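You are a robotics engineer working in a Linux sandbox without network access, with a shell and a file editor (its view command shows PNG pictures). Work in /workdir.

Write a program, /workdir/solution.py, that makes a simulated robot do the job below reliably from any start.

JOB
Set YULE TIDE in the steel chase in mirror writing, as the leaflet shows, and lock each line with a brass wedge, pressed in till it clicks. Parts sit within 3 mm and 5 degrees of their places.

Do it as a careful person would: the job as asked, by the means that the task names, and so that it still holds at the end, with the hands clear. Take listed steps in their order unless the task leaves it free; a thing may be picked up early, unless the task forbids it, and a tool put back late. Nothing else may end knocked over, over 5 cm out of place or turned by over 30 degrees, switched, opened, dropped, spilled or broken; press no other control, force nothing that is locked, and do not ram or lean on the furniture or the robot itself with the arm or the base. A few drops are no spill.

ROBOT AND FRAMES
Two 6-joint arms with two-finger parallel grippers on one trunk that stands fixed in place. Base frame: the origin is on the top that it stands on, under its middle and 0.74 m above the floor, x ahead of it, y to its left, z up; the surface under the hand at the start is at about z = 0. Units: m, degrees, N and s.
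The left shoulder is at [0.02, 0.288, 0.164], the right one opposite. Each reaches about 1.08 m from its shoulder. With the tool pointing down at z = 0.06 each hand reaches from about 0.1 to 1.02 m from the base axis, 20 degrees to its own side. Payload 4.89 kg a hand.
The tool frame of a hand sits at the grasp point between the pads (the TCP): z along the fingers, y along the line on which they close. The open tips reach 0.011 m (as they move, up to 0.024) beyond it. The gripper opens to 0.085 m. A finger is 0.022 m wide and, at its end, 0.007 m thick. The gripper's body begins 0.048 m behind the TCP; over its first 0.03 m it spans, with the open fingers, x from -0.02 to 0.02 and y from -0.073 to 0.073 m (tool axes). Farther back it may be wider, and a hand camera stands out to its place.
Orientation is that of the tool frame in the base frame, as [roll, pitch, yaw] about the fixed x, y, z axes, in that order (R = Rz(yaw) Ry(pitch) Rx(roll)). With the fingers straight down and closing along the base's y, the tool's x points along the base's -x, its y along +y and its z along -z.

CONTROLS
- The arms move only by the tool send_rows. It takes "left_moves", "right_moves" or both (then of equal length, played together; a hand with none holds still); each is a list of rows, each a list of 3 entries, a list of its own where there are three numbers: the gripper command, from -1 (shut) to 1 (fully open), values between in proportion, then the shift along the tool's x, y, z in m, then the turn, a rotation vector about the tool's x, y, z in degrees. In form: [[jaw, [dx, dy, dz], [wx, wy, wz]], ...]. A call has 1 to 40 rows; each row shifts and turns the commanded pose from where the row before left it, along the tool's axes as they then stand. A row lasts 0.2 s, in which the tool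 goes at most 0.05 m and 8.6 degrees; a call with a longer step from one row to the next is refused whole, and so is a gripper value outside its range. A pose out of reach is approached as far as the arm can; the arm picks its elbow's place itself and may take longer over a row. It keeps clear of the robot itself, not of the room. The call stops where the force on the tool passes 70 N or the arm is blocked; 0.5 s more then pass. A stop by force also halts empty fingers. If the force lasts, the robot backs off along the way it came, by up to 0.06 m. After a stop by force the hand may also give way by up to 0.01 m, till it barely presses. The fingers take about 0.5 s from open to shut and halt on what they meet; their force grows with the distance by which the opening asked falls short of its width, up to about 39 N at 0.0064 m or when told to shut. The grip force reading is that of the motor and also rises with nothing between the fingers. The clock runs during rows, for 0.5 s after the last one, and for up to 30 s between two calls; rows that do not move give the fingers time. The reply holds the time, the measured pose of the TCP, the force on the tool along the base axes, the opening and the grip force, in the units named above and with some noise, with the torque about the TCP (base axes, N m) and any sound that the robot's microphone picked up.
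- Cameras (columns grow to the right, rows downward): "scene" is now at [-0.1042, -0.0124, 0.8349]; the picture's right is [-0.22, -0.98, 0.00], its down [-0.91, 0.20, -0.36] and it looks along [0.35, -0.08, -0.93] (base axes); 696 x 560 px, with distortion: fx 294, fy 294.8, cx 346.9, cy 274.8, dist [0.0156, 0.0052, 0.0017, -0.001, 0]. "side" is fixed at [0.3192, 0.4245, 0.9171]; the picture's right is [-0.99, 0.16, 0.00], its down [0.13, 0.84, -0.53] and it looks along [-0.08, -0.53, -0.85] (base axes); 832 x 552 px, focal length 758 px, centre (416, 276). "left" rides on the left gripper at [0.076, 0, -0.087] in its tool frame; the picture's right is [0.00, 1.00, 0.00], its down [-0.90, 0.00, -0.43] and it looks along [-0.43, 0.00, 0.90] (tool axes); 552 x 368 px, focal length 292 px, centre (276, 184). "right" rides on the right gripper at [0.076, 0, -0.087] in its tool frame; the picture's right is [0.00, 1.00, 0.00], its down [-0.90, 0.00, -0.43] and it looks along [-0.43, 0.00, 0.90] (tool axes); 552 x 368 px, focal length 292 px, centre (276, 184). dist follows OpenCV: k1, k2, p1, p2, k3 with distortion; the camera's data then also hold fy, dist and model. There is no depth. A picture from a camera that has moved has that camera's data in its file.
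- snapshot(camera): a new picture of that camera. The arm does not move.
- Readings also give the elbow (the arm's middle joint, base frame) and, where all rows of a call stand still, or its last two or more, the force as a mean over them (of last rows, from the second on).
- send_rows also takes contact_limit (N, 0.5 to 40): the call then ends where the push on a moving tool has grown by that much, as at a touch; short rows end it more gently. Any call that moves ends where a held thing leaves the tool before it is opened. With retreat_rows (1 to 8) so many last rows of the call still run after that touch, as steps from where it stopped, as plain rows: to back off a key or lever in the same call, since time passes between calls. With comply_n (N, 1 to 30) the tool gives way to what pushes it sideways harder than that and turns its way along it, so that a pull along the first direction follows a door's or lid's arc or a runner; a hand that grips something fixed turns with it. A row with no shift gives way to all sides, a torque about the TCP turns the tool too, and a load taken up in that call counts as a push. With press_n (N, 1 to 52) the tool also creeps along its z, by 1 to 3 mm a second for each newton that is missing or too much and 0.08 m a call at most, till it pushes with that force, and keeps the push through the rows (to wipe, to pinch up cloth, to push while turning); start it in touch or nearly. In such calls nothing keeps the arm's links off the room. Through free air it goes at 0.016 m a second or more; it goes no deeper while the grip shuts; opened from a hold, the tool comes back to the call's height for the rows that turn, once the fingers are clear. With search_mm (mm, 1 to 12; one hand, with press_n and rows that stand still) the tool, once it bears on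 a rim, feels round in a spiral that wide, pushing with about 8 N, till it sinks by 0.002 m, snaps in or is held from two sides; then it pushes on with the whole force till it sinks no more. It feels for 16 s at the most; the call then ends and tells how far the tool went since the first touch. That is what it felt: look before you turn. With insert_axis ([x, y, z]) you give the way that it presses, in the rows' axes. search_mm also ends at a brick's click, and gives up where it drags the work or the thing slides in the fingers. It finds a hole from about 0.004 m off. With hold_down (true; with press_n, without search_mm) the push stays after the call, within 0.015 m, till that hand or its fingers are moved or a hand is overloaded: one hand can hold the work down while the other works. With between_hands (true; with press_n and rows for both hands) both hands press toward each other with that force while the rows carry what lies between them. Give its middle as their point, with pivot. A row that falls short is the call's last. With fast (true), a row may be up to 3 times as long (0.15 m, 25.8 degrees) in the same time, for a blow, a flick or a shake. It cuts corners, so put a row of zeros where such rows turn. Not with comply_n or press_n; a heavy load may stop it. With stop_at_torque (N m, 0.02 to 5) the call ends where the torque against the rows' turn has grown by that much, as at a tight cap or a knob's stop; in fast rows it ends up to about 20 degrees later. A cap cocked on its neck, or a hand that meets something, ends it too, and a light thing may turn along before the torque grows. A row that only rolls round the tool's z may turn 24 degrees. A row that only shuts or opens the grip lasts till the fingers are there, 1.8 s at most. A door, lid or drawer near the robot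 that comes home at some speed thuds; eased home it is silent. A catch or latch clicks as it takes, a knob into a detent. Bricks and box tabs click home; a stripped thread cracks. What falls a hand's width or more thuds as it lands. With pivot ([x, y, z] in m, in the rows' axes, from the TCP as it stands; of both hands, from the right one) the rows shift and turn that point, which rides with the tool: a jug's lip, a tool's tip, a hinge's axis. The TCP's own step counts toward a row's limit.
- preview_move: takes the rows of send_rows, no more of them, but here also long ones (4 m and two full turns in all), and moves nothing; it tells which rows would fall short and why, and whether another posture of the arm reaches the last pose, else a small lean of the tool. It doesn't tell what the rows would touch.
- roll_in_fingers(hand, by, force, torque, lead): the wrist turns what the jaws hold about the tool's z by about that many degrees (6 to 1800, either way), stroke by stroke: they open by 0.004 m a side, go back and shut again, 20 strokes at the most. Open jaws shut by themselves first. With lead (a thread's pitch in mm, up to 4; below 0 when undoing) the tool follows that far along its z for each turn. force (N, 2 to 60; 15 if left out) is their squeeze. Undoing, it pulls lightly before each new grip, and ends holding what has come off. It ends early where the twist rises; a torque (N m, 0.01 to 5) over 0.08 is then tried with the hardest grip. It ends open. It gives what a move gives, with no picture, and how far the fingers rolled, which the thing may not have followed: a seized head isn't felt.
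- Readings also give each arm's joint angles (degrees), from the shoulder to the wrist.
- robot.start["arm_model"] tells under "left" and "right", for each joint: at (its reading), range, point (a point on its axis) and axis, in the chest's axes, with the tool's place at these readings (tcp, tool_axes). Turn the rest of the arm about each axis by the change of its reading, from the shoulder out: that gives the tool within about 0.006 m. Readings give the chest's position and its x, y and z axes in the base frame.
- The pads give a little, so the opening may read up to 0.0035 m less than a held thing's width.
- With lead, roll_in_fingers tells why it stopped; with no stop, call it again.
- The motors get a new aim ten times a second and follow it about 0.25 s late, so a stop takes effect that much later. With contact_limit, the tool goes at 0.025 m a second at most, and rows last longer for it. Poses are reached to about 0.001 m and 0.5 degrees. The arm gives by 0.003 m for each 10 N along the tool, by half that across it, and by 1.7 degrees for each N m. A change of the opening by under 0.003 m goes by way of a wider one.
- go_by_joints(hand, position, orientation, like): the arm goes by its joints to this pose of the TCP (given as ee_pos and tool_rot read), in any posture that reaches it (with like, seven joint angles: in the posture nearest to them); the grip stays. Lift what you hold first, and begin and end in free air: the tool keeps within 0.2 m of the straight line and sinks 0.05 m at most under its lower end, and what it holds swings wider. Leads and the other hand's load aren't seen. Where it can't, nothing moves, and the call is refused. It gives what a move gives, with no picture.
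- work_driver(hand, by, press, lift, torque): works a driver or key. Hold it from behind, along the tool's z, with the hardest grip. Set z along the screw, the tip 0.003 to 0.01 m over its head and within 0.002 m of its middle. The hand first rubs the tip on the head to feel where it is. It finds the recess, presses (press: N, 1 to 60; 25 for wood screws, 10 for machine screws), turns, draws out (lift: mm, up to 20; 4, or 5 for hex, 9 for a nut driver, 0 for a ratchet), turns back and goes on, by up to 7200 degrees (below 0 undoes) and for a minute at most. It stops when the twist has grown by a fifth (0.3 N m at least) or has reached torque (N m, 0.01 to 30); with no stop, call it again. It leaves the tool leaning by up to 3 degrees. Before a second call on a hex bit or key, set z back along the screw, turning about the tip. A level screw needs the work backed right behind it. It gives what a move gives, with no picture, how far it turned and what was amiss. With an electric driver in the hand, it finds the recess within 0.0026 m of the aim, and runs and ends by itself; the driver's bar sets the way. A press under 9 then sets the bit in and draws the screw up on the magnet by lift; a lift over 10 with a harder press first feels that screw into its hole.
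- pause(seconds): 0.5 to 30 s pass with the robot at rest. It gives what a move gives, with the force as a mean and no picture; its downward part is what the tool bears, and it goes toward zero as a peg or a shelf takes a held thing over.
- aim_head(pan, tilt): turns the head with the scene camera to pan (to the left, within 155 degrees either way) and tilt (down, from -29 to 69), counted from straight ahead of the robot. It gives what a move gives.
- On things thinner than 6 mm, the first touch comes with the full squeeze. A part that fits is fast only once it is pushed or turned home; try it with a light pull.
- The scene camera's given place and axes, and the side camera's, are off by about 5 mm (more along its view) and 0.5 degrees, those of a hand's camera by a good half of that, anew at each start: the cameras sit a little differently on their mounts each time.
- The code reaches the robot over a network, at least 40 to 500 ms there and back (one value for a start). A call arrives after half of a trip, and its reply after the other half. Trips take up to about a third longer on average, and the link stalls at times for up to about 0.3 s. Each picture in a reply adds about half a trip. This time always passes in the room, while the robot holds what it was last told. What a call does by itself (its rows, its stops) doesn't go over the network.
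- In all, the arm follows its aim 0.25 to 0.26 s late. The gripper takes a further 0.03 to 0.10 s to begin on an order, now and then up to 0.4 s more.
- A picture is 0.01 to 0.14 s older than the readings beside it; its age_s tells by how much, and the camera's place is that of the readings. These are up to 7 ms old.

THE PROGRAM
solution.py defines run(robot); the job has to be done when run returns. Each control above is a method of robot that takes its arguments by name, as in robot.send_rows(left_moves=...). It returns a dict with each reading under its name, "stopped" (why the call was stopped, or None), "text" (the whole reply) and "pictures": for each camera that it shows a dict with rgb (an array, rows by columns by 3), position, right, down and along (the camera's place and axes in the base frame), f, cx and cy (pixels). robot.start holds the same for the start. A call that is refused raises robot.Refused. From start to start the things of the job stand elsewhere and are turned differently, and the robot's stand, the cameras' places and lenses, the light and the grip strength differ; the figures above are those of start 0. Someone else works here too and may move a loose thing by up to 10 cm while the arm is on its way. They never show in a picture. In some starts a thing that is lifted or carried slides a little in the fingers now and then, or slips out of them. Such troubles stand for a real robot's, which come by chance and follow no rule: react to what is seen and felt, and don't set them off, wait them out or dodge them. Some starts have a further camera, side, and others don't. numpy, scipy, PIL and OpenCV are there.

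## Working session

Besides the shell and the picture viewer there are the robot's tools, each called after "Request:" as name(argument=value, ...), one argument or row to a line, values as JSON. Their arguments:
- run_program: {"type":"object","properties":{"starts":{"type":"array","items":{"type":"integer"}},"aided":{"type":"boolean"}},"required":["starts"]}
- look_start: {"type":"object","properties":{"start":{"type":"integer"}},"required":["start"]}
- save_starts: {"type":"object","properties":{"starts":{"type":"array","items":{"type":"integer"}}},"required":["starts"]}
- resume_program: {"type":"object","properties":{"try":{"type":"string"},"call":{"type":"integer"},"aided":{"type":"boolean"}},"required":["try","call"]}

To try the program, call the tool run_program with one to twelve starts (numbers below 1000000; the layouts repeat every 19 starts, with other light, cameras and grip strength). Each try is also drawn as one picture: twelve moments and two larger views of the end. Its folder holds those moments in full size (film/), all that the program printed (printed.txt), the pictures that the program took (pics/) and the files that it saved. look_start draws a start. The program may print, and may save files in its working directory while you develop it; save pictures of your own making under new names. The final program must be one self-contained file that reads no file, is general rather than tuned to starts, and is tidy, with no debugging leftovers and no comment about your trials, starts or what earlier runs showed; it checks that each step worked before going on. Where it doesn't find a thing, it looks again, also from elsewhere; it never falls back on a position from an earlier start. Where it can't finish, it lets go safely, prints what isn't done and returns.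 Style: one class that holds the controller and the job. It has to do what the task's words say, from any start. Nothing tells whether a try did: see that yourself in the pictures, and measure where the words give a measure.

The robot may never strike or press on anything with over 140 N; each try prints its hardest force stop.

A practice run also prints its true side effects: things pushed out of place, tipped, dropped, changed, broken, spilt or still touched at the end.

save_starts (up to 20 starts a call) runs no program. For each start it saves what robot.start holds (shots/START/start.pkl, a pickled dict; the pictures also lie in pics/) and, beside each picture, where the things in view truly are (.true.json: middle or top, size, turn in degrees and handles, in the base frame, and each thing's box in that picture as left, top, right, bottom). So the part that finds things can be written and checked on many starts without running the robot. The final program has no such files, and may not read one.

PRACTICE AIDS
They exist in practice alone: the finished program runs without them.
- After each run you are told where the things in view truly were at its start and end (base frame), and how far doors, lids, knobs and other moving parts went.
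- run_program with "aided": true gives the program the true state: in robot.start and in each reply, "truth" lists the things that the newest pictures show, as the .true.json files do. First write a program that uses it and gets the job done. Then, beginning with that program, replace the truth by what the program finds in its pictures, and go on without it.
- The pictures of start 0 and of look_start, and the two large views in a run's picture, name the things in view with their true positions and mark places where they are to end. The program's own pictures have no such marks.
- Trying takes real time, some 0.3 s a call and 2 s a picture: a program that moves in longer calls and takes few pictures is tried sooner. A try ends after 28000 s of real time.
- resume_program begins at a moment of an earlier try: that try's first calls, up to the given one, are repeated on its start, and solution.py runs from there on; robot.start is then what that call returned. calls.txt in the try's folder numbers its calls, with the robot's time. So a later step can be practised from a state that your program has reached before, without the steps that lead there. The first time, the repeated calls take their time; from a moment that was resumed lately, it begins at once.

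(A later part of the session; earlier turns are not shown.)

Request:
run_program(
  starts=[0],
  aided=true,
)

```text
start 0: the program ran to its end; ended at 29 s after 24 calls; force stops 0; side effects: none; picture: runs/002_start0/film.png
truly, at the start (base frame, m): letter y block middle [0.149, 0.223, 0.017], turned 54.0 degrees; letter u block middle [0.287, -0.31, 0.021], turned -177.0 degrees; letter l block middle [0.15, -0.062, 0.017], turned -93.0 degrees; letter e block middle [0.219, -0.287, 0.021], turned -126.0 degrees; letter t block middle [0.42, -0.107, 0.021], turned -5.0 degrees; letter i block middle [0.148, 0.035, 0.016], turned 47.0 degrees; letter d block middle [0.398, 0.088, 0.021], turned 54.0 degrees; letter e block middle [0.078, 0.111, 0.012], turned 127.0 degrees; brass wedge middle [0.239, -0.412, 0.01], turned -171.0 degrees; brass wedge middle [0.129, -0.197, 0.01], turned 91.0 degrees; type leaflet middle [0.578, 0.007, 0.133], turned -89.0 degrees; letter v block middle [0.4, -0.275, 0.021], turned -85.0 degrees; blue t-shirt middle [0.409, -0.459, 0.038]; grey shirt tray middle [0.405, -0.465, 0.025], turned -90.0 degrees; red t-shirt middle [0.4, 0.379, 0.039]; white shirt tray middle [0.405, 0.375, 0.025], turned -90.0 degrees
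truly, at the end (base frame, m): letter y block middle [0.149, 0.223, 0.017], turned 54.0 degrees; letter u block middle [0.287, -0.31, 0.021], turned -177.0 degrees; letter l block middle [0.15, -0.062, 0.017], turned -93.0 degrees; letter e block middle [0.219, -0.287, 0.021], turned -126.0 degrees; letter t block middle [0.42, -0.107, 0.021], turned -5.0 degrees; letter i block middle [0.148, 0.035, 0.016], turned 47.0 degrees; letter d block middle [0.398, 0.088, 0.021], turned 54.0 degrees; letter e block middle [0.078, 0.111, 0.012], turned 127.0 degrees; brass wedge middle [0.239, -0.412, 0.01], turned -171.0 degrees; brass wedge middle [0.129, -0.197, 0.01], turned 91.0 degrees; steel type chase middle [0.27, -0.045, 0.016], turned -90.0 degrees; type project board middle [0.315, -0.045, 0.005], turned -90.0 degrees; letter p block middle [0.23, 0.105, 0.021], turned -96.0 degrees; letter f block middle [0.32, -0.195, 0.021], turned -87.0 degrees; type leaflet middle [0.578, 0.007, 0.133], turned -89.0 degrees; letter v block middle [0.4, -0.275, 0.021], turned -85.0 degrees
/workdir/runs/002_start0 ['.link', 'solution.py', 'printed.txt', 'pics']
dict_keys(['stopped', 'text', 'clock', 'left_ee_pos', 'left_tool_rot', 'left_wrist_force', 'left_ft_torque', 'left_gripper_width', 'left_grasp_force', 'left_joint angles', 'left_elbow', 'right_ee_pos', 'right_tool_rot', 'right_wrist_force', 'right_ft_torque', 'right_gripper_width', 'right_grasp_force', 'right_joint angles', 'right_elbow', 'chest position', 'chest axes', 'head pan, tilt', 'truth', 'pictures', 'arm_model'])
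left err [-0.7 -0.3 -1. ] 0.32 None 1.5 [23.2, -8.7, 0.0, 105.1, 96.6, 90.1, 23.2] []
clock: 1.5
left_ee_pos: [0.3993, 0.1297, 0.299]
left_tool_rot: [180.0, 0.3, -179.9]
left_wrist_force: [1.0, 0.1, -0.4]
left_ft_torque: [0.01, -0.02, 0.04]
left_gripper_width: 0.085
left_grasp_force: 0.0
left_joint angles: [23.2, -8.7, 0.0, 105.1, 96.6, 90.1, 23.2]
left_elbow: [-0.0023, 0.4399, 0.5831]
right_ee_pos: [0.5324, -0.3334, 0.3023]
right_tool_rot: [-180.0, 0.0, -180.0]
right_wrist_force: [0.6, -0.1, -0.3]
right_ft_torque: [-0.03, -0.04, -0.03]
right_gripper_width: 0.0854
right_grasp_force: 0.0
right_joint angles: [-5.8, -3.8, 0.0, 100.2, 96.4, 90.0, -5.9]
right_elbow: [0.0333, -0.4076, 0.5899]
left joints allow a turn about the tool's z of: [190.0, -150.0]
chest position: [-0.0, 0.0, 0.164]
chest axes: [[1.0, 0.0, 0.0], [0.0, 1.0, 0.0], [0.0, 0.0, 1.0]]
head pan, tilt: [-12.6, 68.8]
taken dict_keys(['stopped', 'text', 'taken', 'truth', 'pictures'])
left err [0.2 0.7 1. ] 0.48 None 3.6 [26.4, -10.9, 0.0, 121.5, 132.9, 100.5, 24.1] []
left err [-0.1 -0.8 -0.4] 0.38 None 5.6 [41.3, 3.7, 0.0, 107.6, 130.4, 106.5, 38.4] []
left err [ 0.8 -0.3  1.5] 0.1 None 7.5 [50.0, 16.9, 0.0, 90.7, 124.2, 108.9, 47.3] []
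left err [-0.8 -0.7 -0.5] 0.27 None 9.4 [50.1, 23.2, 0.0, 99.9, 140.0, 108.8, 47.4] []
left err [ 1.3  0.3 -0.5] 0.57 None 11.2 [40.8, 11.4, 0.0, 117.4, 148.6, 105.6, 38.0] []
left err [-1.6  0.6  0.2] 0.36 None 13.2 [26.9, -1.3, 0.0, 132.3, 153.3, 101.3, 24.8] []
left err [ 1.4 -0.9  0. ] 0.59 None 15.7 [50.7, 4.2, 0.0, 107.6, 111.7, 90.5, 50.8] []
left err [-1.4 -1.4  0.5] 0.14 None 17.5 [50.7, 13.0, 0.0, 117.6, 130.6, 89.9, 50.8] []
left err [ 1.2  0.5 -0.8] 0.33 None 19.1 [46.5, 10.3, 0.0, 125.5, 135.9, 89.7, 46.6] []
left err [0.2 0.7 0.7] 0.41 None 22.8 [46.8, 10.1, 0.0, 125.4, 135.6, 89.9, 136.4] []
left err [-1.  -0.6 -1.1] 0.25 None 28.8 [47.0, 10.4, 0.0, 125.3, 135.6, 90.0, -42.8] []
```

```bash
cd /workdir; ls runs/002_start0 runs/002_start0/pics; cat runs/002_start0/calls.txt | head -8; cat > dev/m.py <<'E'
import sys,cv2,numpy as np
# usage: m.py out scale cols [rot180] files...
out=sys.argv[1]; sc=float(sys.argv[2]); cols=int(sys.argv[3]); fs=sys.argv[4:]
rot=False
if fs[0]=='rot': rot=True; fs=fs[1:]
ims=[]
for f in fs:
    im=cv2.imread(f)
    if rot: im=im[::-1,::-1]
    im=cv2.resize(im,None,fx=sc,fy=sc,interpolation=cv2.INTER_CUBIC if sc>1 else cv2.INTER_AREA)
    cv2.putText(im,f.split('/')[-1][:-4],(3,14),0,0.5,(0,0,255),1)
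    ims.append(im)
H=max(i.shape[0] for i in ims);W=max(i.shape[1] for i in ims)
ims=[cv2.copyMakeBorder(i,0,H-i.shape[0],0,W-i.shape[1],0) for i in ims]
while len(ims)%cols: ims.append(ims[0]*0)
cv2.imwrite(out,np.vstack([np.hstack(ims[i:i+cols]) for i in range(0,len(ims),cols)]))
E
cd runs/002_start0/pics; python3 ../../../dev/m.py /workdir/tmp/a.png 1.2 3 rot $(ls *left.png | sed -n 3,8p)
```

```text
runs/002_start0:
calls.txt
film
film.png
pics
printed.txt
solution.py

runs/002_start0/pics:
000_left.json
000_left.png
000_right.json
000_right.png
000_scene.json
000_scene.png
000_side.json
000_side.png
002_left.json
002_left.png
004_left.json
004_left.png
007_left.json
007_left.png
009_left.json
009_left.png
011_left.json
011_left.png
014_left.json
014_left.png
016_left.json
016_left.png
018_left.json
018_left.png
021_left.json
021_left.png
023_left.json
023_left.png
026_left.json
026_left.png
029_left.json
029_left.png
1 1.5 s send_rows
2 1.8 s snapshot
3 3.6 s send_rows
4 4.0 s snapshot
5 5.6 s send_rows
6 5.9 s snapshot
7 7.5 s send_rows
8 7.8 s snapshot
```

View /workdir/tmp/a.png

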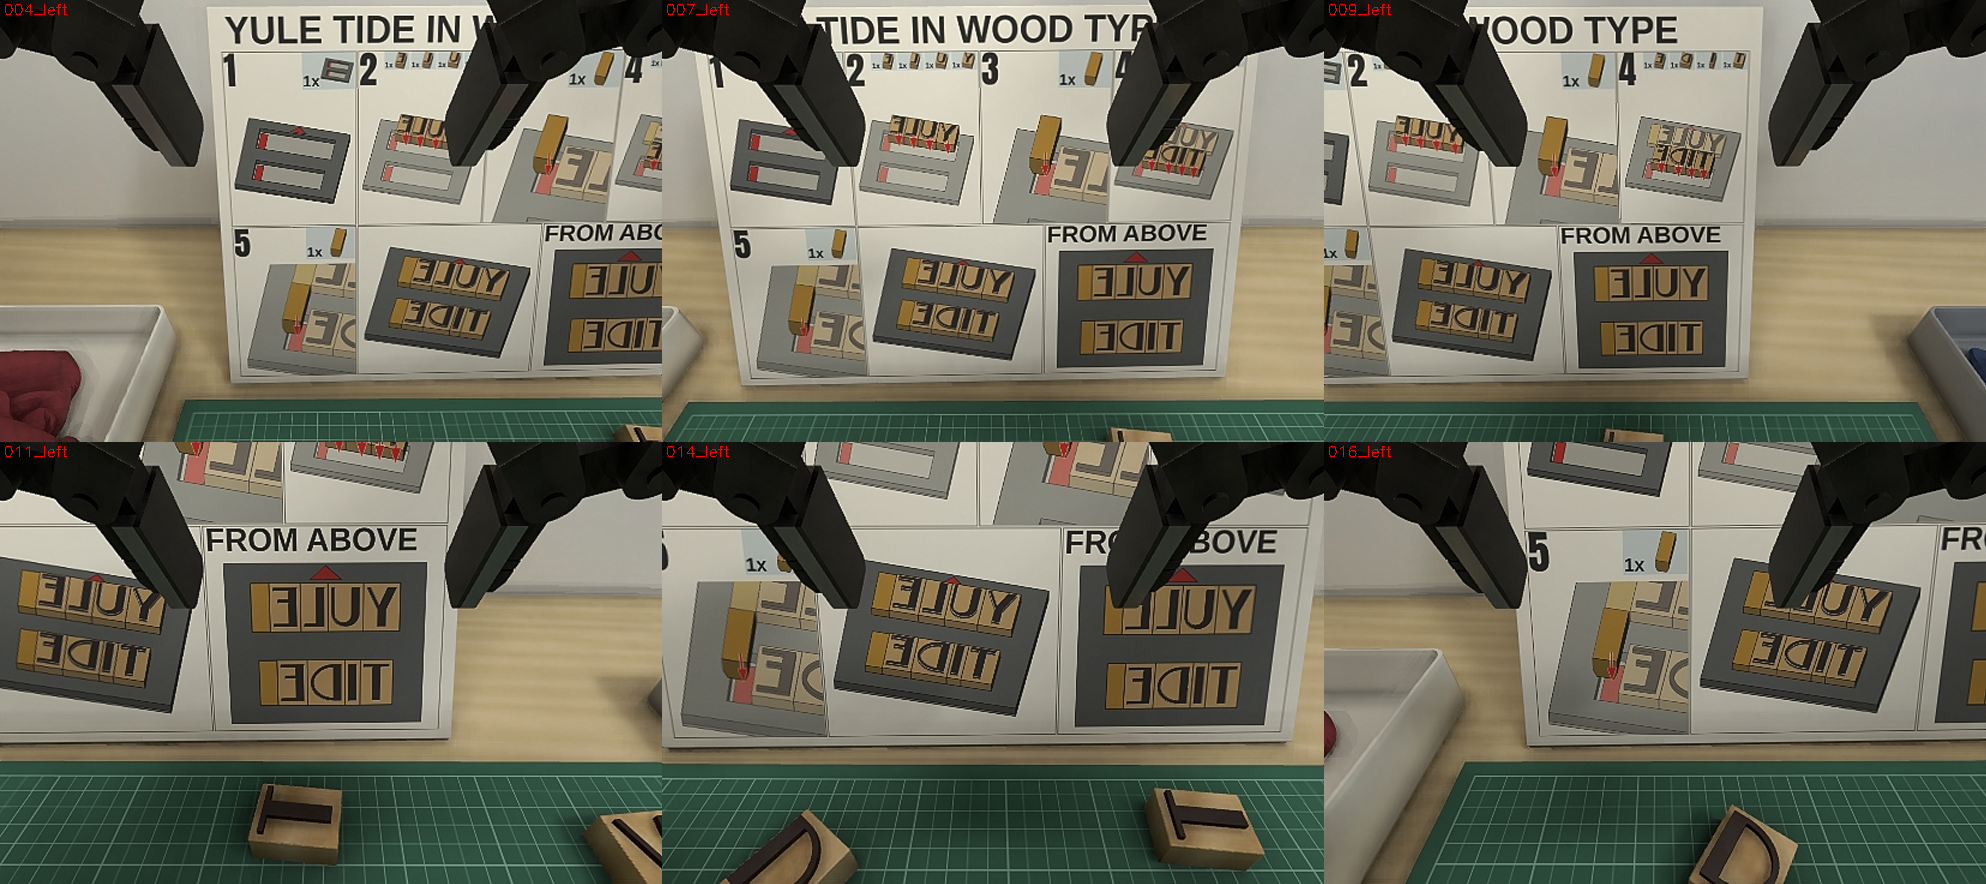

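```bash
cd /workdir/runs/002_start0/pics; python3 ../../../dev/m.py /workdir/tmp/a.png 1.7 2 rot 021_left.png 023_left.png 026_left.png 029_left.png
```

```text
(no output)
```

View /workdir/tmp/a.png

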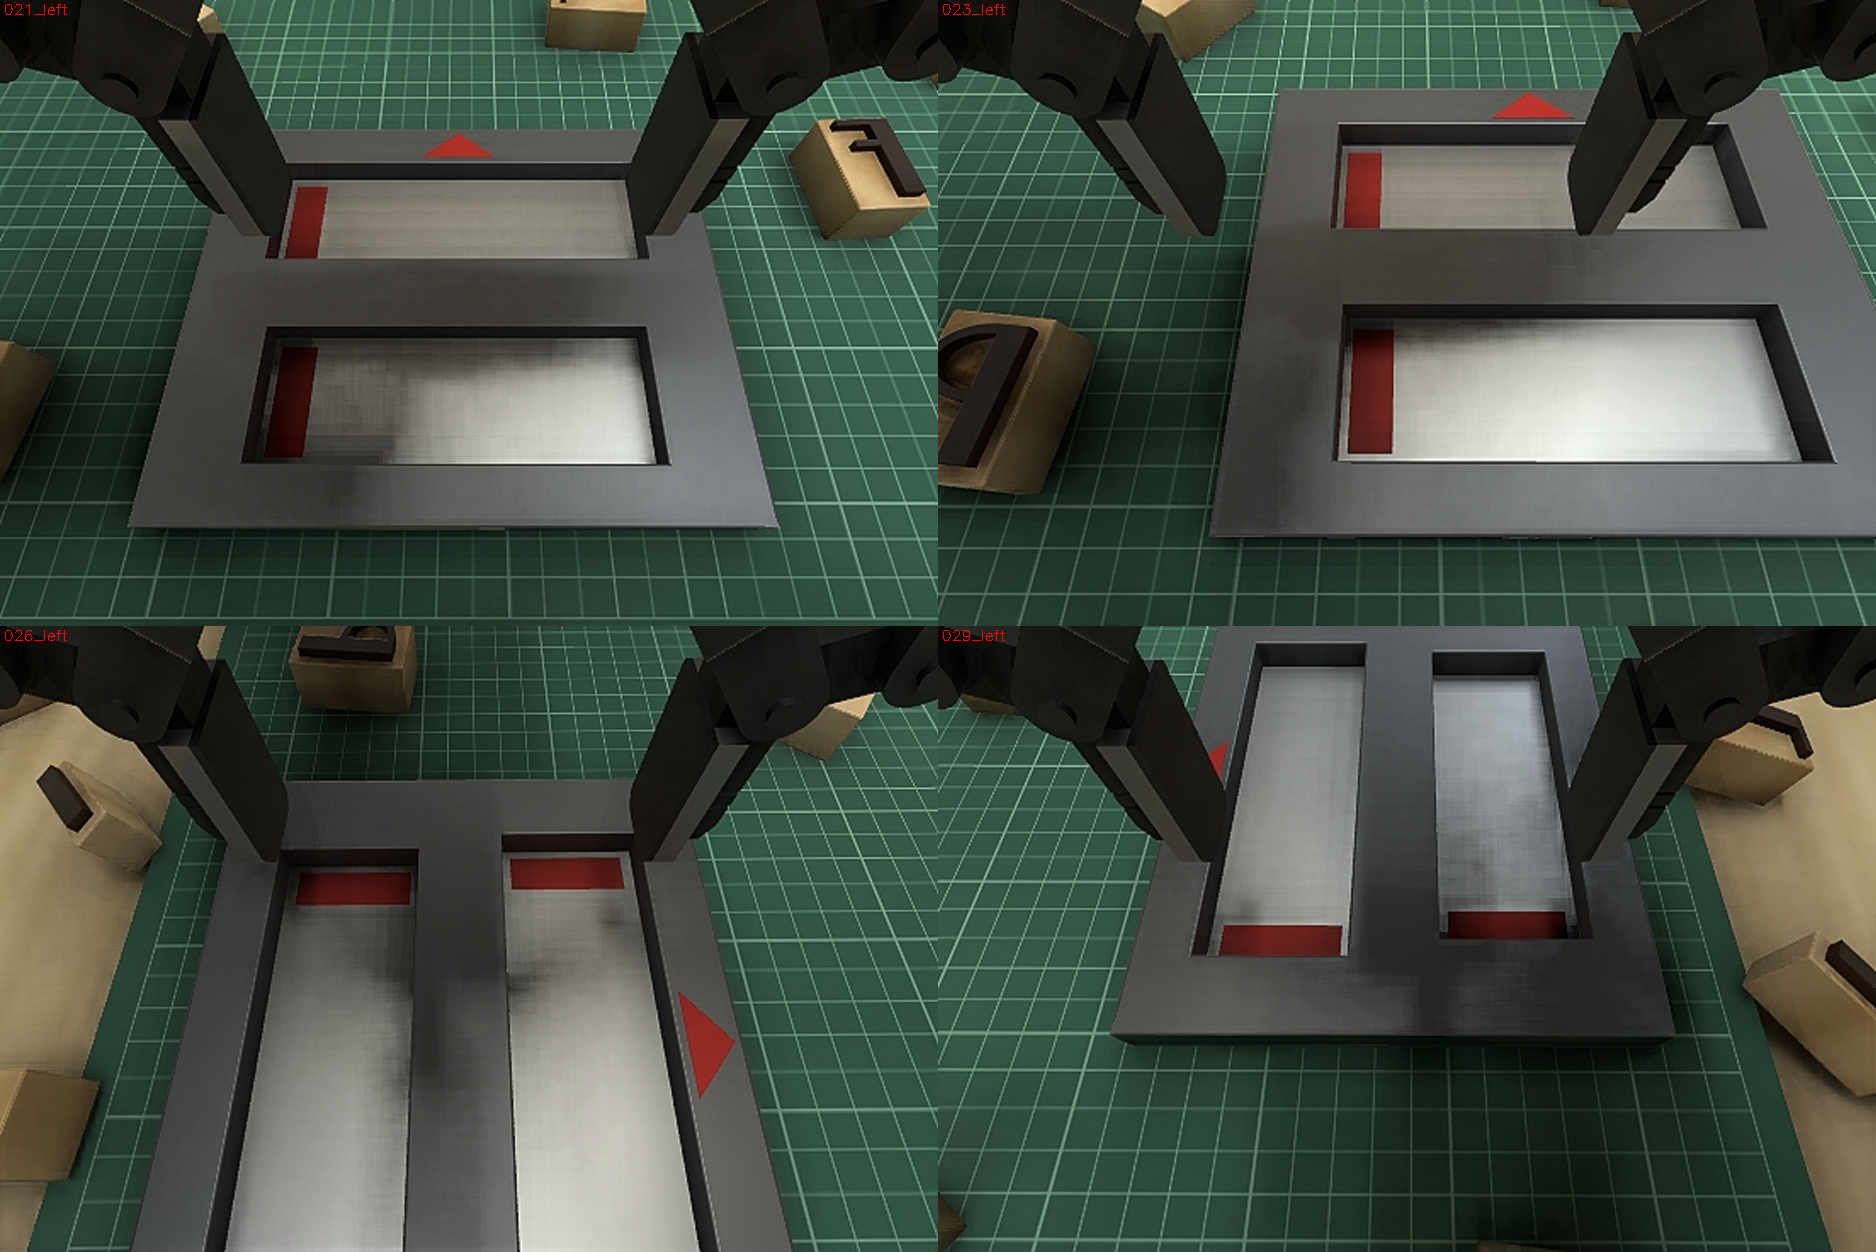

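View /workdir/runs/002_start0/film.png

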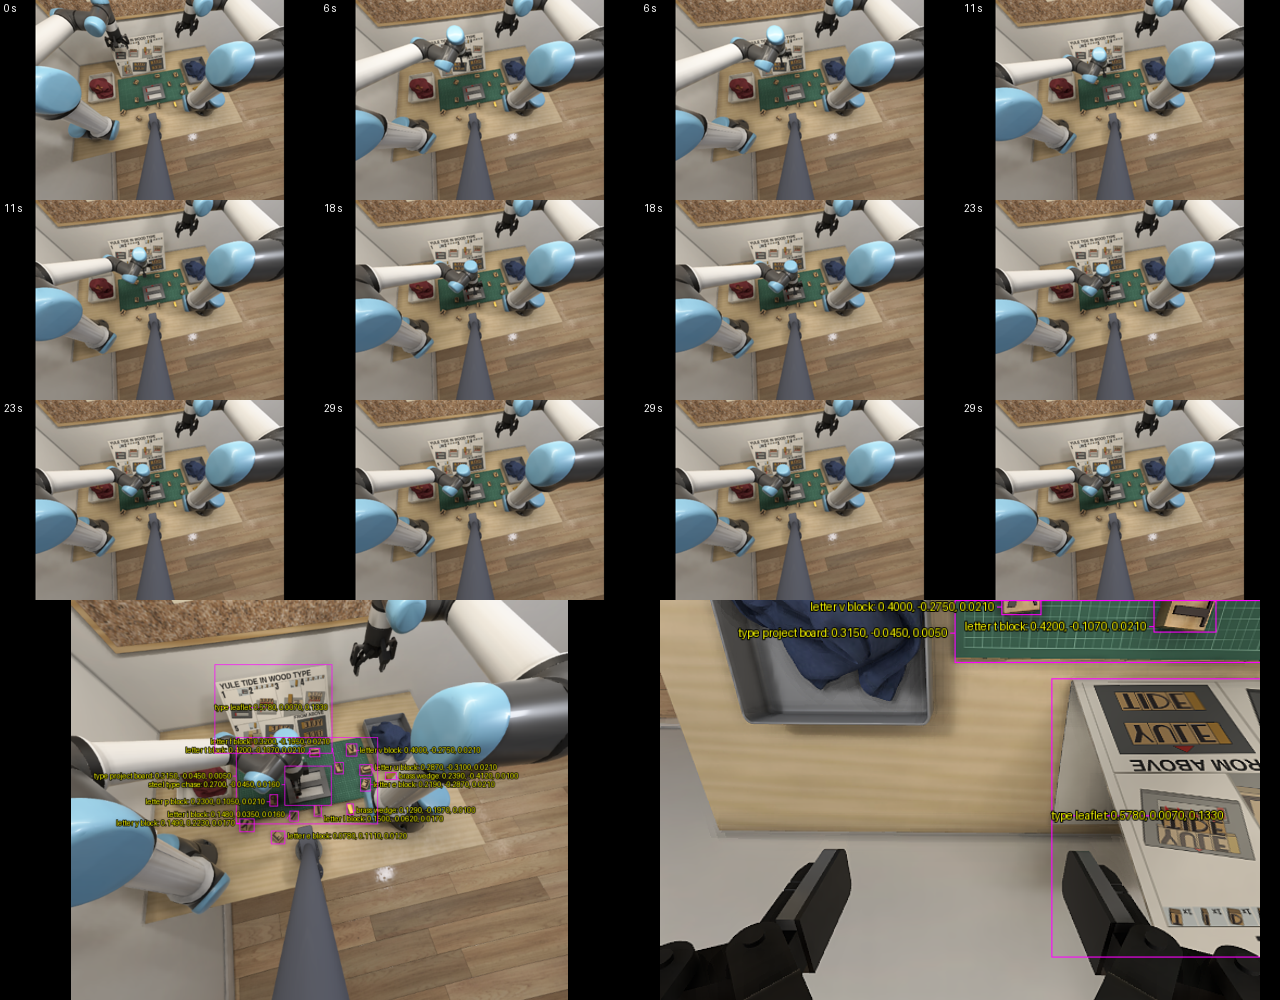

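```bash
cd /workdir; cat > dev/base.py <<'E'
import numpy as np, time, os, pickle
from scipy.spatial.transform import Rotation as Rot
np.set_printoptions(suppress=True, precision=4, linewidth=160)
def down(yaw, pitch=0):
    return (Rot.from_euler('z', yaw, degrees=True)*Rot.from_euler('y', -pitch, degrees=True)).as_matrix() @ np.diag([-1., 1, -1])
CAM=np.array([0.076,0,-0.087]); AL=np.array([-0.43,0,0.903])
def look(target, dist, yaw, pitch):
    R=down(yaw,pitch)
    return np.array(target)-R@(CAM+AL*dist), R
class C:
    def __init__(s, robot):
        s.r = robot; s.last = robot.start; s.jaw = {'left': 1, 'right': 1}; s.log=[]; s.verbose=True
    def pose(s, h):
        return np.array(s.last[h+'_ee_pos']), Rot.from_euler('xyz', s.last[h+'_tool_rot'], degrees=True).as_matrix()
    def rows(s, h, path, step=0.045):
        p, R = s.pose(h); rows = []
        for q, Q in path:
            q = np.array(q, float)
            w = Rot.from_matrix(R.T @ Q).as_rotvec()
            n = int(max(1, np.ceil(np.linalg.norm(q-p)/step), np.ceil(np.degrees(np.linalg.norm(w))/8)))
            d = (q-p)/n
            for i in range(n):
                rows.append([s.jaw[h], (R.T@d).tolist(), np.degrees(w/n).tolist()])
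                R = R @ Rot.from_rotvec(w/n).as_matrix()
            p = q
        return rows
    def send(s,h,rows,**kw):
        s.last = s.r.send_rows(**{h+'_moves': rows}, **kw)
        return s.last
    def go(s, h, *path, step=0.045, still=0, **kw):
        rows = s.rows(h, path, step)+[[s.jaw[h],[0,0,0],[0,0,0]]]*still
        for i in range(0, len(rows), 40):
            s.send(h,rows[i:i+40],**kw)
            if s.last['stopped']: break
        p, R = s.pose(h)
        if s.verbose: print(h, 'err', np.round((p-path[-1][0])*1000, 1), np.round(np.degrees(Rot.from_matrix(R@path[-1][1].T).as_rotvec()), 2), s.last['stopped'], s.last['clock'], s.last[h+'_wrist_force'])
    def snap(s, h, tag=''):
        r = s.r.snapshot(camera=h)
        s.log.append(dict(h=h,tag=tag,pic=r['pictures'][h],pose=s.pose(h) if h in s.jaw else None,truth=r.get('truth'),last={k:v for k,v in s.last.items() if k not in('pictures','truth','text','arm_model')}))
        return r
    def save(s): pickle.dump(s.log,open('log.pkl','wb'))
E
cat > solution.py <<'E'
import sys; sys.path.insert(0,'/workdir/dev')
from base import *
def run(robot):
    c = C(robot); h='left'
    T=([0.30, 0.0, 0.15], down(0))
    c.go(h, ([0.40, 0.13, 0.30], down(0)), T)
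    Z=[[1,[0,0,0],[0,0,0]]]
    for i in range(3):
        c.send(h,Z*2); print('zero',c.last[h+'_ee_pos'],c.last[h+'_tool_rot'],c.last[h+'_wrist_force'])
    c.last=robot.pause(seconds=2); print('pause',c.last[h+'_ee_pos'],c.last[h+'_tool_rot'],c.last[h+'_wrist_force'])
    for i in range(4): c.go(h,T)
    for i in range(6):
        c.send(h,[[1,[0.0003,0,0],[0,0,0]]]); print('x.3',c.last[h+'_ee_pos'],c.last[h+'_tool_rot'])
    for i in range(6):
        c.send(h,[[1,[0,0.001,0],[0,0,0]]]); print('y1',c.last[h+'_ee_pos'],c.last[h+'_tool_rot'])
    for i in range(4):
        c.send(h,[[1,[0,0,0.005],[0,0,0]]]); print('z5',c.last[h+'_ee_pos'],c.last[h+'_tool_rot'])
    print('still')
    for k in range(2):
        c.go(h,([0.35,0.1,0.2],down(20)),still=3)
        c.go(h,T,still=3); c.go(h,T,still=3)
    print('slow')
    for k in range(2):
        c.go(h,([0.30,0.0,0.18],down(0)),step=0.005)
        c.go(h,T,step=0.005)
    # chase views
    ch=[0.27,-0.045,0.022]
    for yaw,pitch,d in [(0,-25,0.2),(0,0,0.2),(-90,-25,0.21),(-90,0,0.2),(-45,10,0.2),(45,-10,0.22),(90,-15,0.21),(90,10,0.21)]:
        c.go(h,look(np.array(ch)+down(yaw)@[-0.02,0,0],d,yaw,pitch)); c.snap(h,'chase')
    for nm,p in [('d',[0.398,0.088,0.032]),('t',[0.42,-0.107,0.032]),('p',[0.23,0.105,0.032])]:
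        for yaw,pitch,d in [(0,-25,0.15),(-70,0,0.15),(70,10,0.15)]:
            c.go(h,look(np.array(p)+down(yaw)@[-0.01,0,0],d,yaw,pitch)); c.snap(h,nm)
    c.go(h,([0.3,0.3,0.25],down(0)))
    h='right'
    c.go(h,([0.35,-0.3,0.3],down(0)))
    for nm,p in [('w1',[0.239,-0.412,0.01]),('w2',[0.129,-0.197,0.01])]:
        for yaw,pitch,d in ([(0,-10,0.15),(0,25,0.15),(90,0,0.15),(130,10,.15)] if nm=='w1' else [(130,10,0.15),(90,30,0.14),(90,-10,0.15)]):
            c.go(h,look(np.array(p)+down(yaw)@[-0.01,0,0],d,yaw,pitch)); c.snap(h,nm)
    c.save()
E
```

```text
(no output)
```

Request:
run_program(
  starts=[0],
  aided=true,
)

```text
start 0: the program ran to its end; ended at 121 s after 85 calls; force stops 0; side effects: none; picture: runs/003_start0/film.png
truly, at the start (base frame, m): letter y block middle [0.149, 0.223, 0.017], turned 54.0 degrees; letter u block middle [0.287, -0.31, 0.021], turned -177.0 degrees; letter l block middle [0.15, -0.062, 0.017], turned -93.0 degrees; letter e block middle [0.219, -0.287, 0.021], turned -126.0 degrees; letter t block middle [0.42, -0.107, 0.021], turned -5.0 degrees; letter i block middle [0.148, 0.035, 0.016], turned 47.0 degrees; letter d block middle [0.398, 0.088, 0.021], turned 54.0 degrees; letter e block middle [0.078, 0.111, 0.012], turned 127.0 degrees; brass wedge middle [0.239, -0.412, 0.01], turned -171.0 degrees; brass wedge middle [0.129, -0.197, 0.01], turned 91.0 degrees; type leaflet middle [0.578, 0.007, 0.133], turned -89.0 degrees; letter v block middle [0.4, -0.275, 0.021], turned -85.0 degrees; blue t-shirt middle [0.409, -0.459, 0.038]; grey shirt tray middle [0.405, -0.465, 0.025], turned -90.0 degrees; red t-shirt middle [0.4, 0.379, 0.039]; white shirt tray middle [0.405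, 0.375, 0.025], turned -90.0 degrees
truly, at the end (base frame, m): letter y block middle [0.149, 0.223, 0.017], turned 54.0 degrees; letter u block middle [0.287, -0.31, 0.021], turned -177.0 degrees; letter l block middle [0.15, -0.062, 0.017], turned -93.0 degrees; letter e block middle [0.219, -0.287, 0.021], turned -126.0 degrees; letter t block middle [0.42, -0.107, 0.021], turned -5.0 degrees; letter i block middle [0.148, 0.035, 0.016], turned 47.0 degrees; letter d block middle [0.398, 0.088, 0.021], turned 54.0 degrees; letter e block middle [0.078, 0.111, 0.012], turned 127.0 degrees; brass wedge middle [0.239, -0.412, 0.01], turned -171.0 degrees; brass wedge middle [0.129, -0.197, 0.01], turned 91.0 degrees; blue t-shirt middle [0.409, -0.459, 0.038]; grey shirt tray middle [0.405, -0.465, 0.025], turned -90.0 degrees; letter v block middle [0.4, -0.275, 0.021], turned -85.0 degrees; letter f block middle [0.32, -0.195, 0.021], turned -87.0 degrees; red t-shirt middle [0.4, 0.379, 0.039]; white shirt tray middle [0.405, 0.375, 0.025], turned -90.0 degrees
 [ 0.1 -0.1 -0.2] [-0.1 -0.1 -0.2] None 35.2 [-0.8, 0.4, -0.9]
left err [0.  0.  0.4] [ 0.12  0.26 -0.  ] None 37.2 [0.0, -1.0, -0.2]
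left err [-0.2 -0.1  0.7] [-0.  -0.3 -0.1] None 39.2 [-0.9, 0.1, -0.5]
left err [ 1.1 -0.4 -0.3] [ 0.1  0.2 -0.1] None 40.8 [-0.2, -0.2, 0.2]
slow
left err [-0.9  0.5  0. ] [-0.  -0.3 -0.1] None 43.0 [-0.5, -0.2, -0.2]
left err [ 0.2  0.1 -0.5] [ 0.1  0.2 -0.1] None 45.3 [-0.5, -0.5, 0.6]
left err [ 0.5 -0.2  1. ] [-0.   0.1  0.4] None 47.5 [-0.5, 0.1, 0.7]
left err [-0.3  0.  -0.4] [-0.  -0.3 -0.1] None 49.6 [0.3, 0.3, 1.3]
left err [-0.4 -0.8  0.3] [-0.18  0.1  -0.22] None 51.2 [0.3, -0.2, -0.2]
left err [-0.3  1.   0.7] [-0.1  0.1  0.2] None 53.3 [0.1, -0.1, 0.2]
left err [ 0.4 -0.2 -0.8] [-0.2  -0.09 -0.14] None 57.0 [-1.3, -0.6, 0.1]
left err [-0.4 -0.   0.7] [ 0.2 -0.2 -0.1] None 59.0 [0.3, 0.0, 0.2]
left err [ 0.4 -0.3 -0.8] [0.   0.28 0.57] None 61.4 [0.6, -0.2, -0.6]
left err [ 0.1 -0.2  0.8] [ 0.21  0.07 -0.13] None 65.0 [-0.6, 0.6, 0.3]
left err [ 0.3  0.3 -0.9] [-0.2  0.  -0.4] None 67.5 [-0.1, -0.5, 0.9]
left err [-0.2  0.1  0.2] [ 0.1  -0.1   0.08] None 69.5 [-0.5, -0.3, -0.3]
left err [-0.5 -0.5 -0.7] [-0.36  0.1   0.07] None 73.3 [0.7, 0.0, 0.4]
left err [0.3 0.6 0.1] [ 0.38 -0.18 -0.3 ] None 76.6 [-0.3, -1.1, 0.4]
left err [-0.1 -0.7  0.1] [-0.32  0.01  0.18] None 81.5 [0.4, 0.0, 0.0]
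left err [0.3 0.2 0.2] [0.18 0.2  0.02] None 84.7 [-1.0, -0.1, -0.5]
left err [-0.1 -0.5  0.2] [-0.09 -0.03 -0.  ] None 87.9 [0.1, -0.2, 1.0]
left err [-0.7  0.5 -0.9] [-0.19  0.07 -0.2 ] None 92.8 [1.2, -0.6, 0.4]
left err [-0.7  0.6  0.6] [-0.18 -0.1   0.18] None 96.1 [0.8, -0.1, 0.4]
left err [ 0.4 -1.   0.4] [ 0.26 -0.12 -0.1 ] None 99.4 [0.7, -0.6, 0.7]
left err [ 0.5  0.2 -0.4] [-0.03  0.22  0.33] None 104.2 [0.2, 0.9, -0.1]
left err [-1.2 -1.   1. ] [-0.2 -0.2 -0.5] None 107.2 [0.2, -0.4, -0.4]
right err [-0.9 -0.2 -0.9] [-0.  -0.3 -0. ] None 109.0 [1.0, -0.3, -0.4]
right err [-0.1 -0.5  1.2] [ 0.   0.3 -0. ] None 111.4 [-0.5, -0.2, 0.0]
right err [23.4 -0.5 -2. ] [-0.3  28.4  -0.06] None 113.0 [0.8, 0.4, 0.0]
right err [ 22.6 -20.5  -1.7] [ -2.64   2.51 -87.07] None 114.5 [0.4, 0.4, 0.3]
right err [31.  -8.9 -3. ] [ -15.04    6.69 -126.41] None 116.0 [-0.5, 0.6, -0.3]
right err [ 141.  -223.9   -3. ] [ -15.04    6.69 -126.41] None 117.4 [0.4, 0.9, 0.8]
right err [ 132.7 -218.     4.7] [-26.49  25.33 -84.41] None 118.9 [-0.1, -0.3, -0.1]
right err [ 132.7 -243.7    1. ] [  5.43  -5.01 -87.  ] None 120.3 [-0.6, 0.4, 0.9]
```

```bash
cd /workdir/runs/003_start0; head -36 printed.txt; python3 -c "
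import pickle
L=pickle.load(open('log.pkl','rb'))
for l in L[-7:]: print(l['last']['right_ee_pos'],l['last']['right_joint angles'],[ (k,v) for k,v in l['last'].items() if 'right' in k and 'allow' in k])
print(L[-1]['last'].keys())
"
```

```text
left err [-0.5 -0.5  0. ] [0.1 0.  0.1] None 2.7 [0.9, 0.1, -0.1]
zero [0.2999, -0.0005, 0.15] [180.0, 0.0, -179.9] [0.1, 0.8, 0.6]
zero [0.2999, -0.0005, 0.15] [180.0, 0.0, -179.9] [0.3, 0.2, 0.3]
zero [0.2999, -0.0005, 0.15] [180.0, 0.0, -179.9] [-0.5, -0.6, 0.5]
pause [0.2999, -0.0005, 0.15] [180.0, 0.0, -179.9] [0.5, -0.7, -0.7]
left err [-0.1 -0.5  0. ] [0.  0.  0.1] None 10.3 [-1.4, 0.7, -0.8]
left err [-0.1  0.2  0.2] [ 0.  -0.  -0.4] None 11.3 [-0.2, -0.7, 0.5]
left err [-0.1  0.2  0.1] [-0.  -0.   0.1] None 12.3 [-1.0, 1.2, -0.5]
left err [-0.1  0.2  0.1] [-0.  -0.   0.1] None 13.3 [0.1, 0.2, -0.4]
x.3 [0.2999, 0.0002, 0.1501] [-180.0, 0.0, -179.9]
x.3 [0.2999, 0.0002, 0.1501] [-180.0, 0.0, -179.9]
x.3 [0.2995, 0.0006, 0.1503] [-180.0, 0.0, -179.9]
x.3 [0.2995, 0.0006, 0.1502] [-180.0, 0.0, -179.9]
x.3 [0.2995, 0.0006, 0.1502] [-180.0, 0.0, -179.9]
x.3 [0.2985, 0.0009, 0.1498] [-180.0, 0.0, -179.9]
y1 [0.2987, 0.0016, 0.15] [-180.0, 0.0, -179.9]
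y1 [0.2989, 0.0027, 0.15] [-180.0, 0.0, -179.9]
y1 [0.2981, 0.0038, 0.1501] [-179.9, 0.0, -179.9]
y1 [0.2981, 0.0038, 0.15] [-180.0, 0.0, -179.9]
y1 [0.2983, 0.005, 0.1498] [-180.0, 0.0, -179.9]
y1 [0.2985, 0.0057, 0.1497] [-180.0, 0.0, -179.9]
z5 [0.2984, 0.0061, 0.1448] [-180.0, 0.0, -179.9]
z5 [0.2983, 0.0059, 0.1403] [-180.0, 0.0, -179.9]
z5 [0.2983, 0.0057, 0.1344] [-180.0, 0.0, -179.9]
z5 [0.2985, 0.0057, 0.1301] [-180.0, 0.0, -179.9]
still
left err [ 0.1  0.7 -0.5] [ 0.15  0.16 -0.1 ] None 31.5 [0.1, -0.8, -0.2]
left err [-0.5  0.1 -0.3] [-0.1 -0.1  0.3] None 33.5 [0.0, -0.3, 0.1]
left err [ 0.1 -0.1 -0.2] [-0.1 -0.1 -0.2] None 35.2 [-0.8, 0.4, -0.9]
left err [0.  0.  0.4] [ 0.12  0.26 -0.  ] None 37.2 [0.0, -1.0, -0.2]
left err [-0.2 -0.1  0.7] [-0.  -0.3 -0.1] None 39.2 [-0.9, 0.1, -0.5]
left err [ 1.1 -0.4 -0.3] [ 0.1  0.2 -0.1] None 40.8 [-0.2, -0.2, 0.2]
slow
left err [-0.9  0.5  0. ] [-0.  -0.3 -0.1] None 43.0 [-0.5, -0.2, -0.2]
left err [ 0.2  0.1 -0.5] [ 0.1  0.2 -0.1] None 45.3 [-0.5, -0.5, 0.6]
left err [ 0.5 -0.2  1. ] [-0.   0.1  0.4] None 47.5 [-0.5, 0.1, 0.7]
[0.2686, -0.4125, 0.0569] [-30.4, -29.1, 0.0, 154.1, 116.1, 95.2, -30.0] [("right joints allow a turn about the tool's z of", [200.0, -140.0])]
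[0.2623, -0.4125, 0.0568] [-35.9, -40.4, 0.0, 158.5, 115.6, 92.2, -35.8] [("right joints allow a turn about the tool's z of", [0.0, -140.0])]
[0.2616, -0.411, 0.0567] [-35.9, -40.7, 0.0, 158.6, 115.2, 92.1, -38.7] [("right joints allow a turn about the tool's z of", [0.0, -130.0])]
[0.2617, -0.411, 0.0567] [-35.9, -40.7, 0.0, 158.6, 115.2, 92.0, -38.7] [("right joints allow a turn about the tool's z of", [0.0, -130.0])]
[0.2617, -0.411, 0.0567] [-35.9, -40.7, 0.0, 158.6, 115.2, 92.0, -38.7] [("right joints allow a turn about the tool's z of", [0.0, -130.0])]
[0.2617, -0.411, 0.0567] [-35.9, -40.7, 0.0, 158.6, 115.2, 92.0, -38.7] [("right joints allow a turn about the tool's z of", [0.0, -130.0])]
[0.2617, -0.411, 0.0567] [-35.9, -40.7, 0.0, 158.6, 115.2, 92.0, -38.7] [("right joints allow a turn about the tool's z of", [0.0, -130.0])]
dict_keys(['stopped', 'clock', 'left_ee_pos', 'left_tool_rot', 'left_wrist_force', 'left_ft_torque', 'left_gripper_width', 'left_grasp_force', 'left_joint angles', 'left_elbow', 'right_ee_pos', 'right_tool_rot', 'right_wrist_force', 'right_ft_torque', 'right_gripper_width', 'right_grasp_force', 'right_joint angles', 'right_elbow', 'right hand out of reach, approached as far as the arm can', "right joints allow a turn about the tool's z of", 'chest position', 'chest axes', 'head pan, tilt'])
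```

```bash
cd /workdir/runs/003_start0/pics; ls *.png | tr '\n' ' '; python3 ../../../dev/m.py /workdir/tmp/a.png 1.15 3 rot $(ls *left.png | sed -n 10,18p) $(ls *right.png | sed -n 2,4p)
```

```text
000_left.png 000_right.png 000_scene.png 000_side.png 045_left.png 048_left.png 050_left.png 053_left.png 055_left.png 058_left.png 060_left.png 062_left.png 065_left.png 067_left.png 070_left.png 072_left.png 075_left.png 077_left.png 080_left.png 083_left.png 085_left.png 090_right.png 092_right.png 095_right.png 097_right.png 099_right.png 101_right.png 104_right.png 
```

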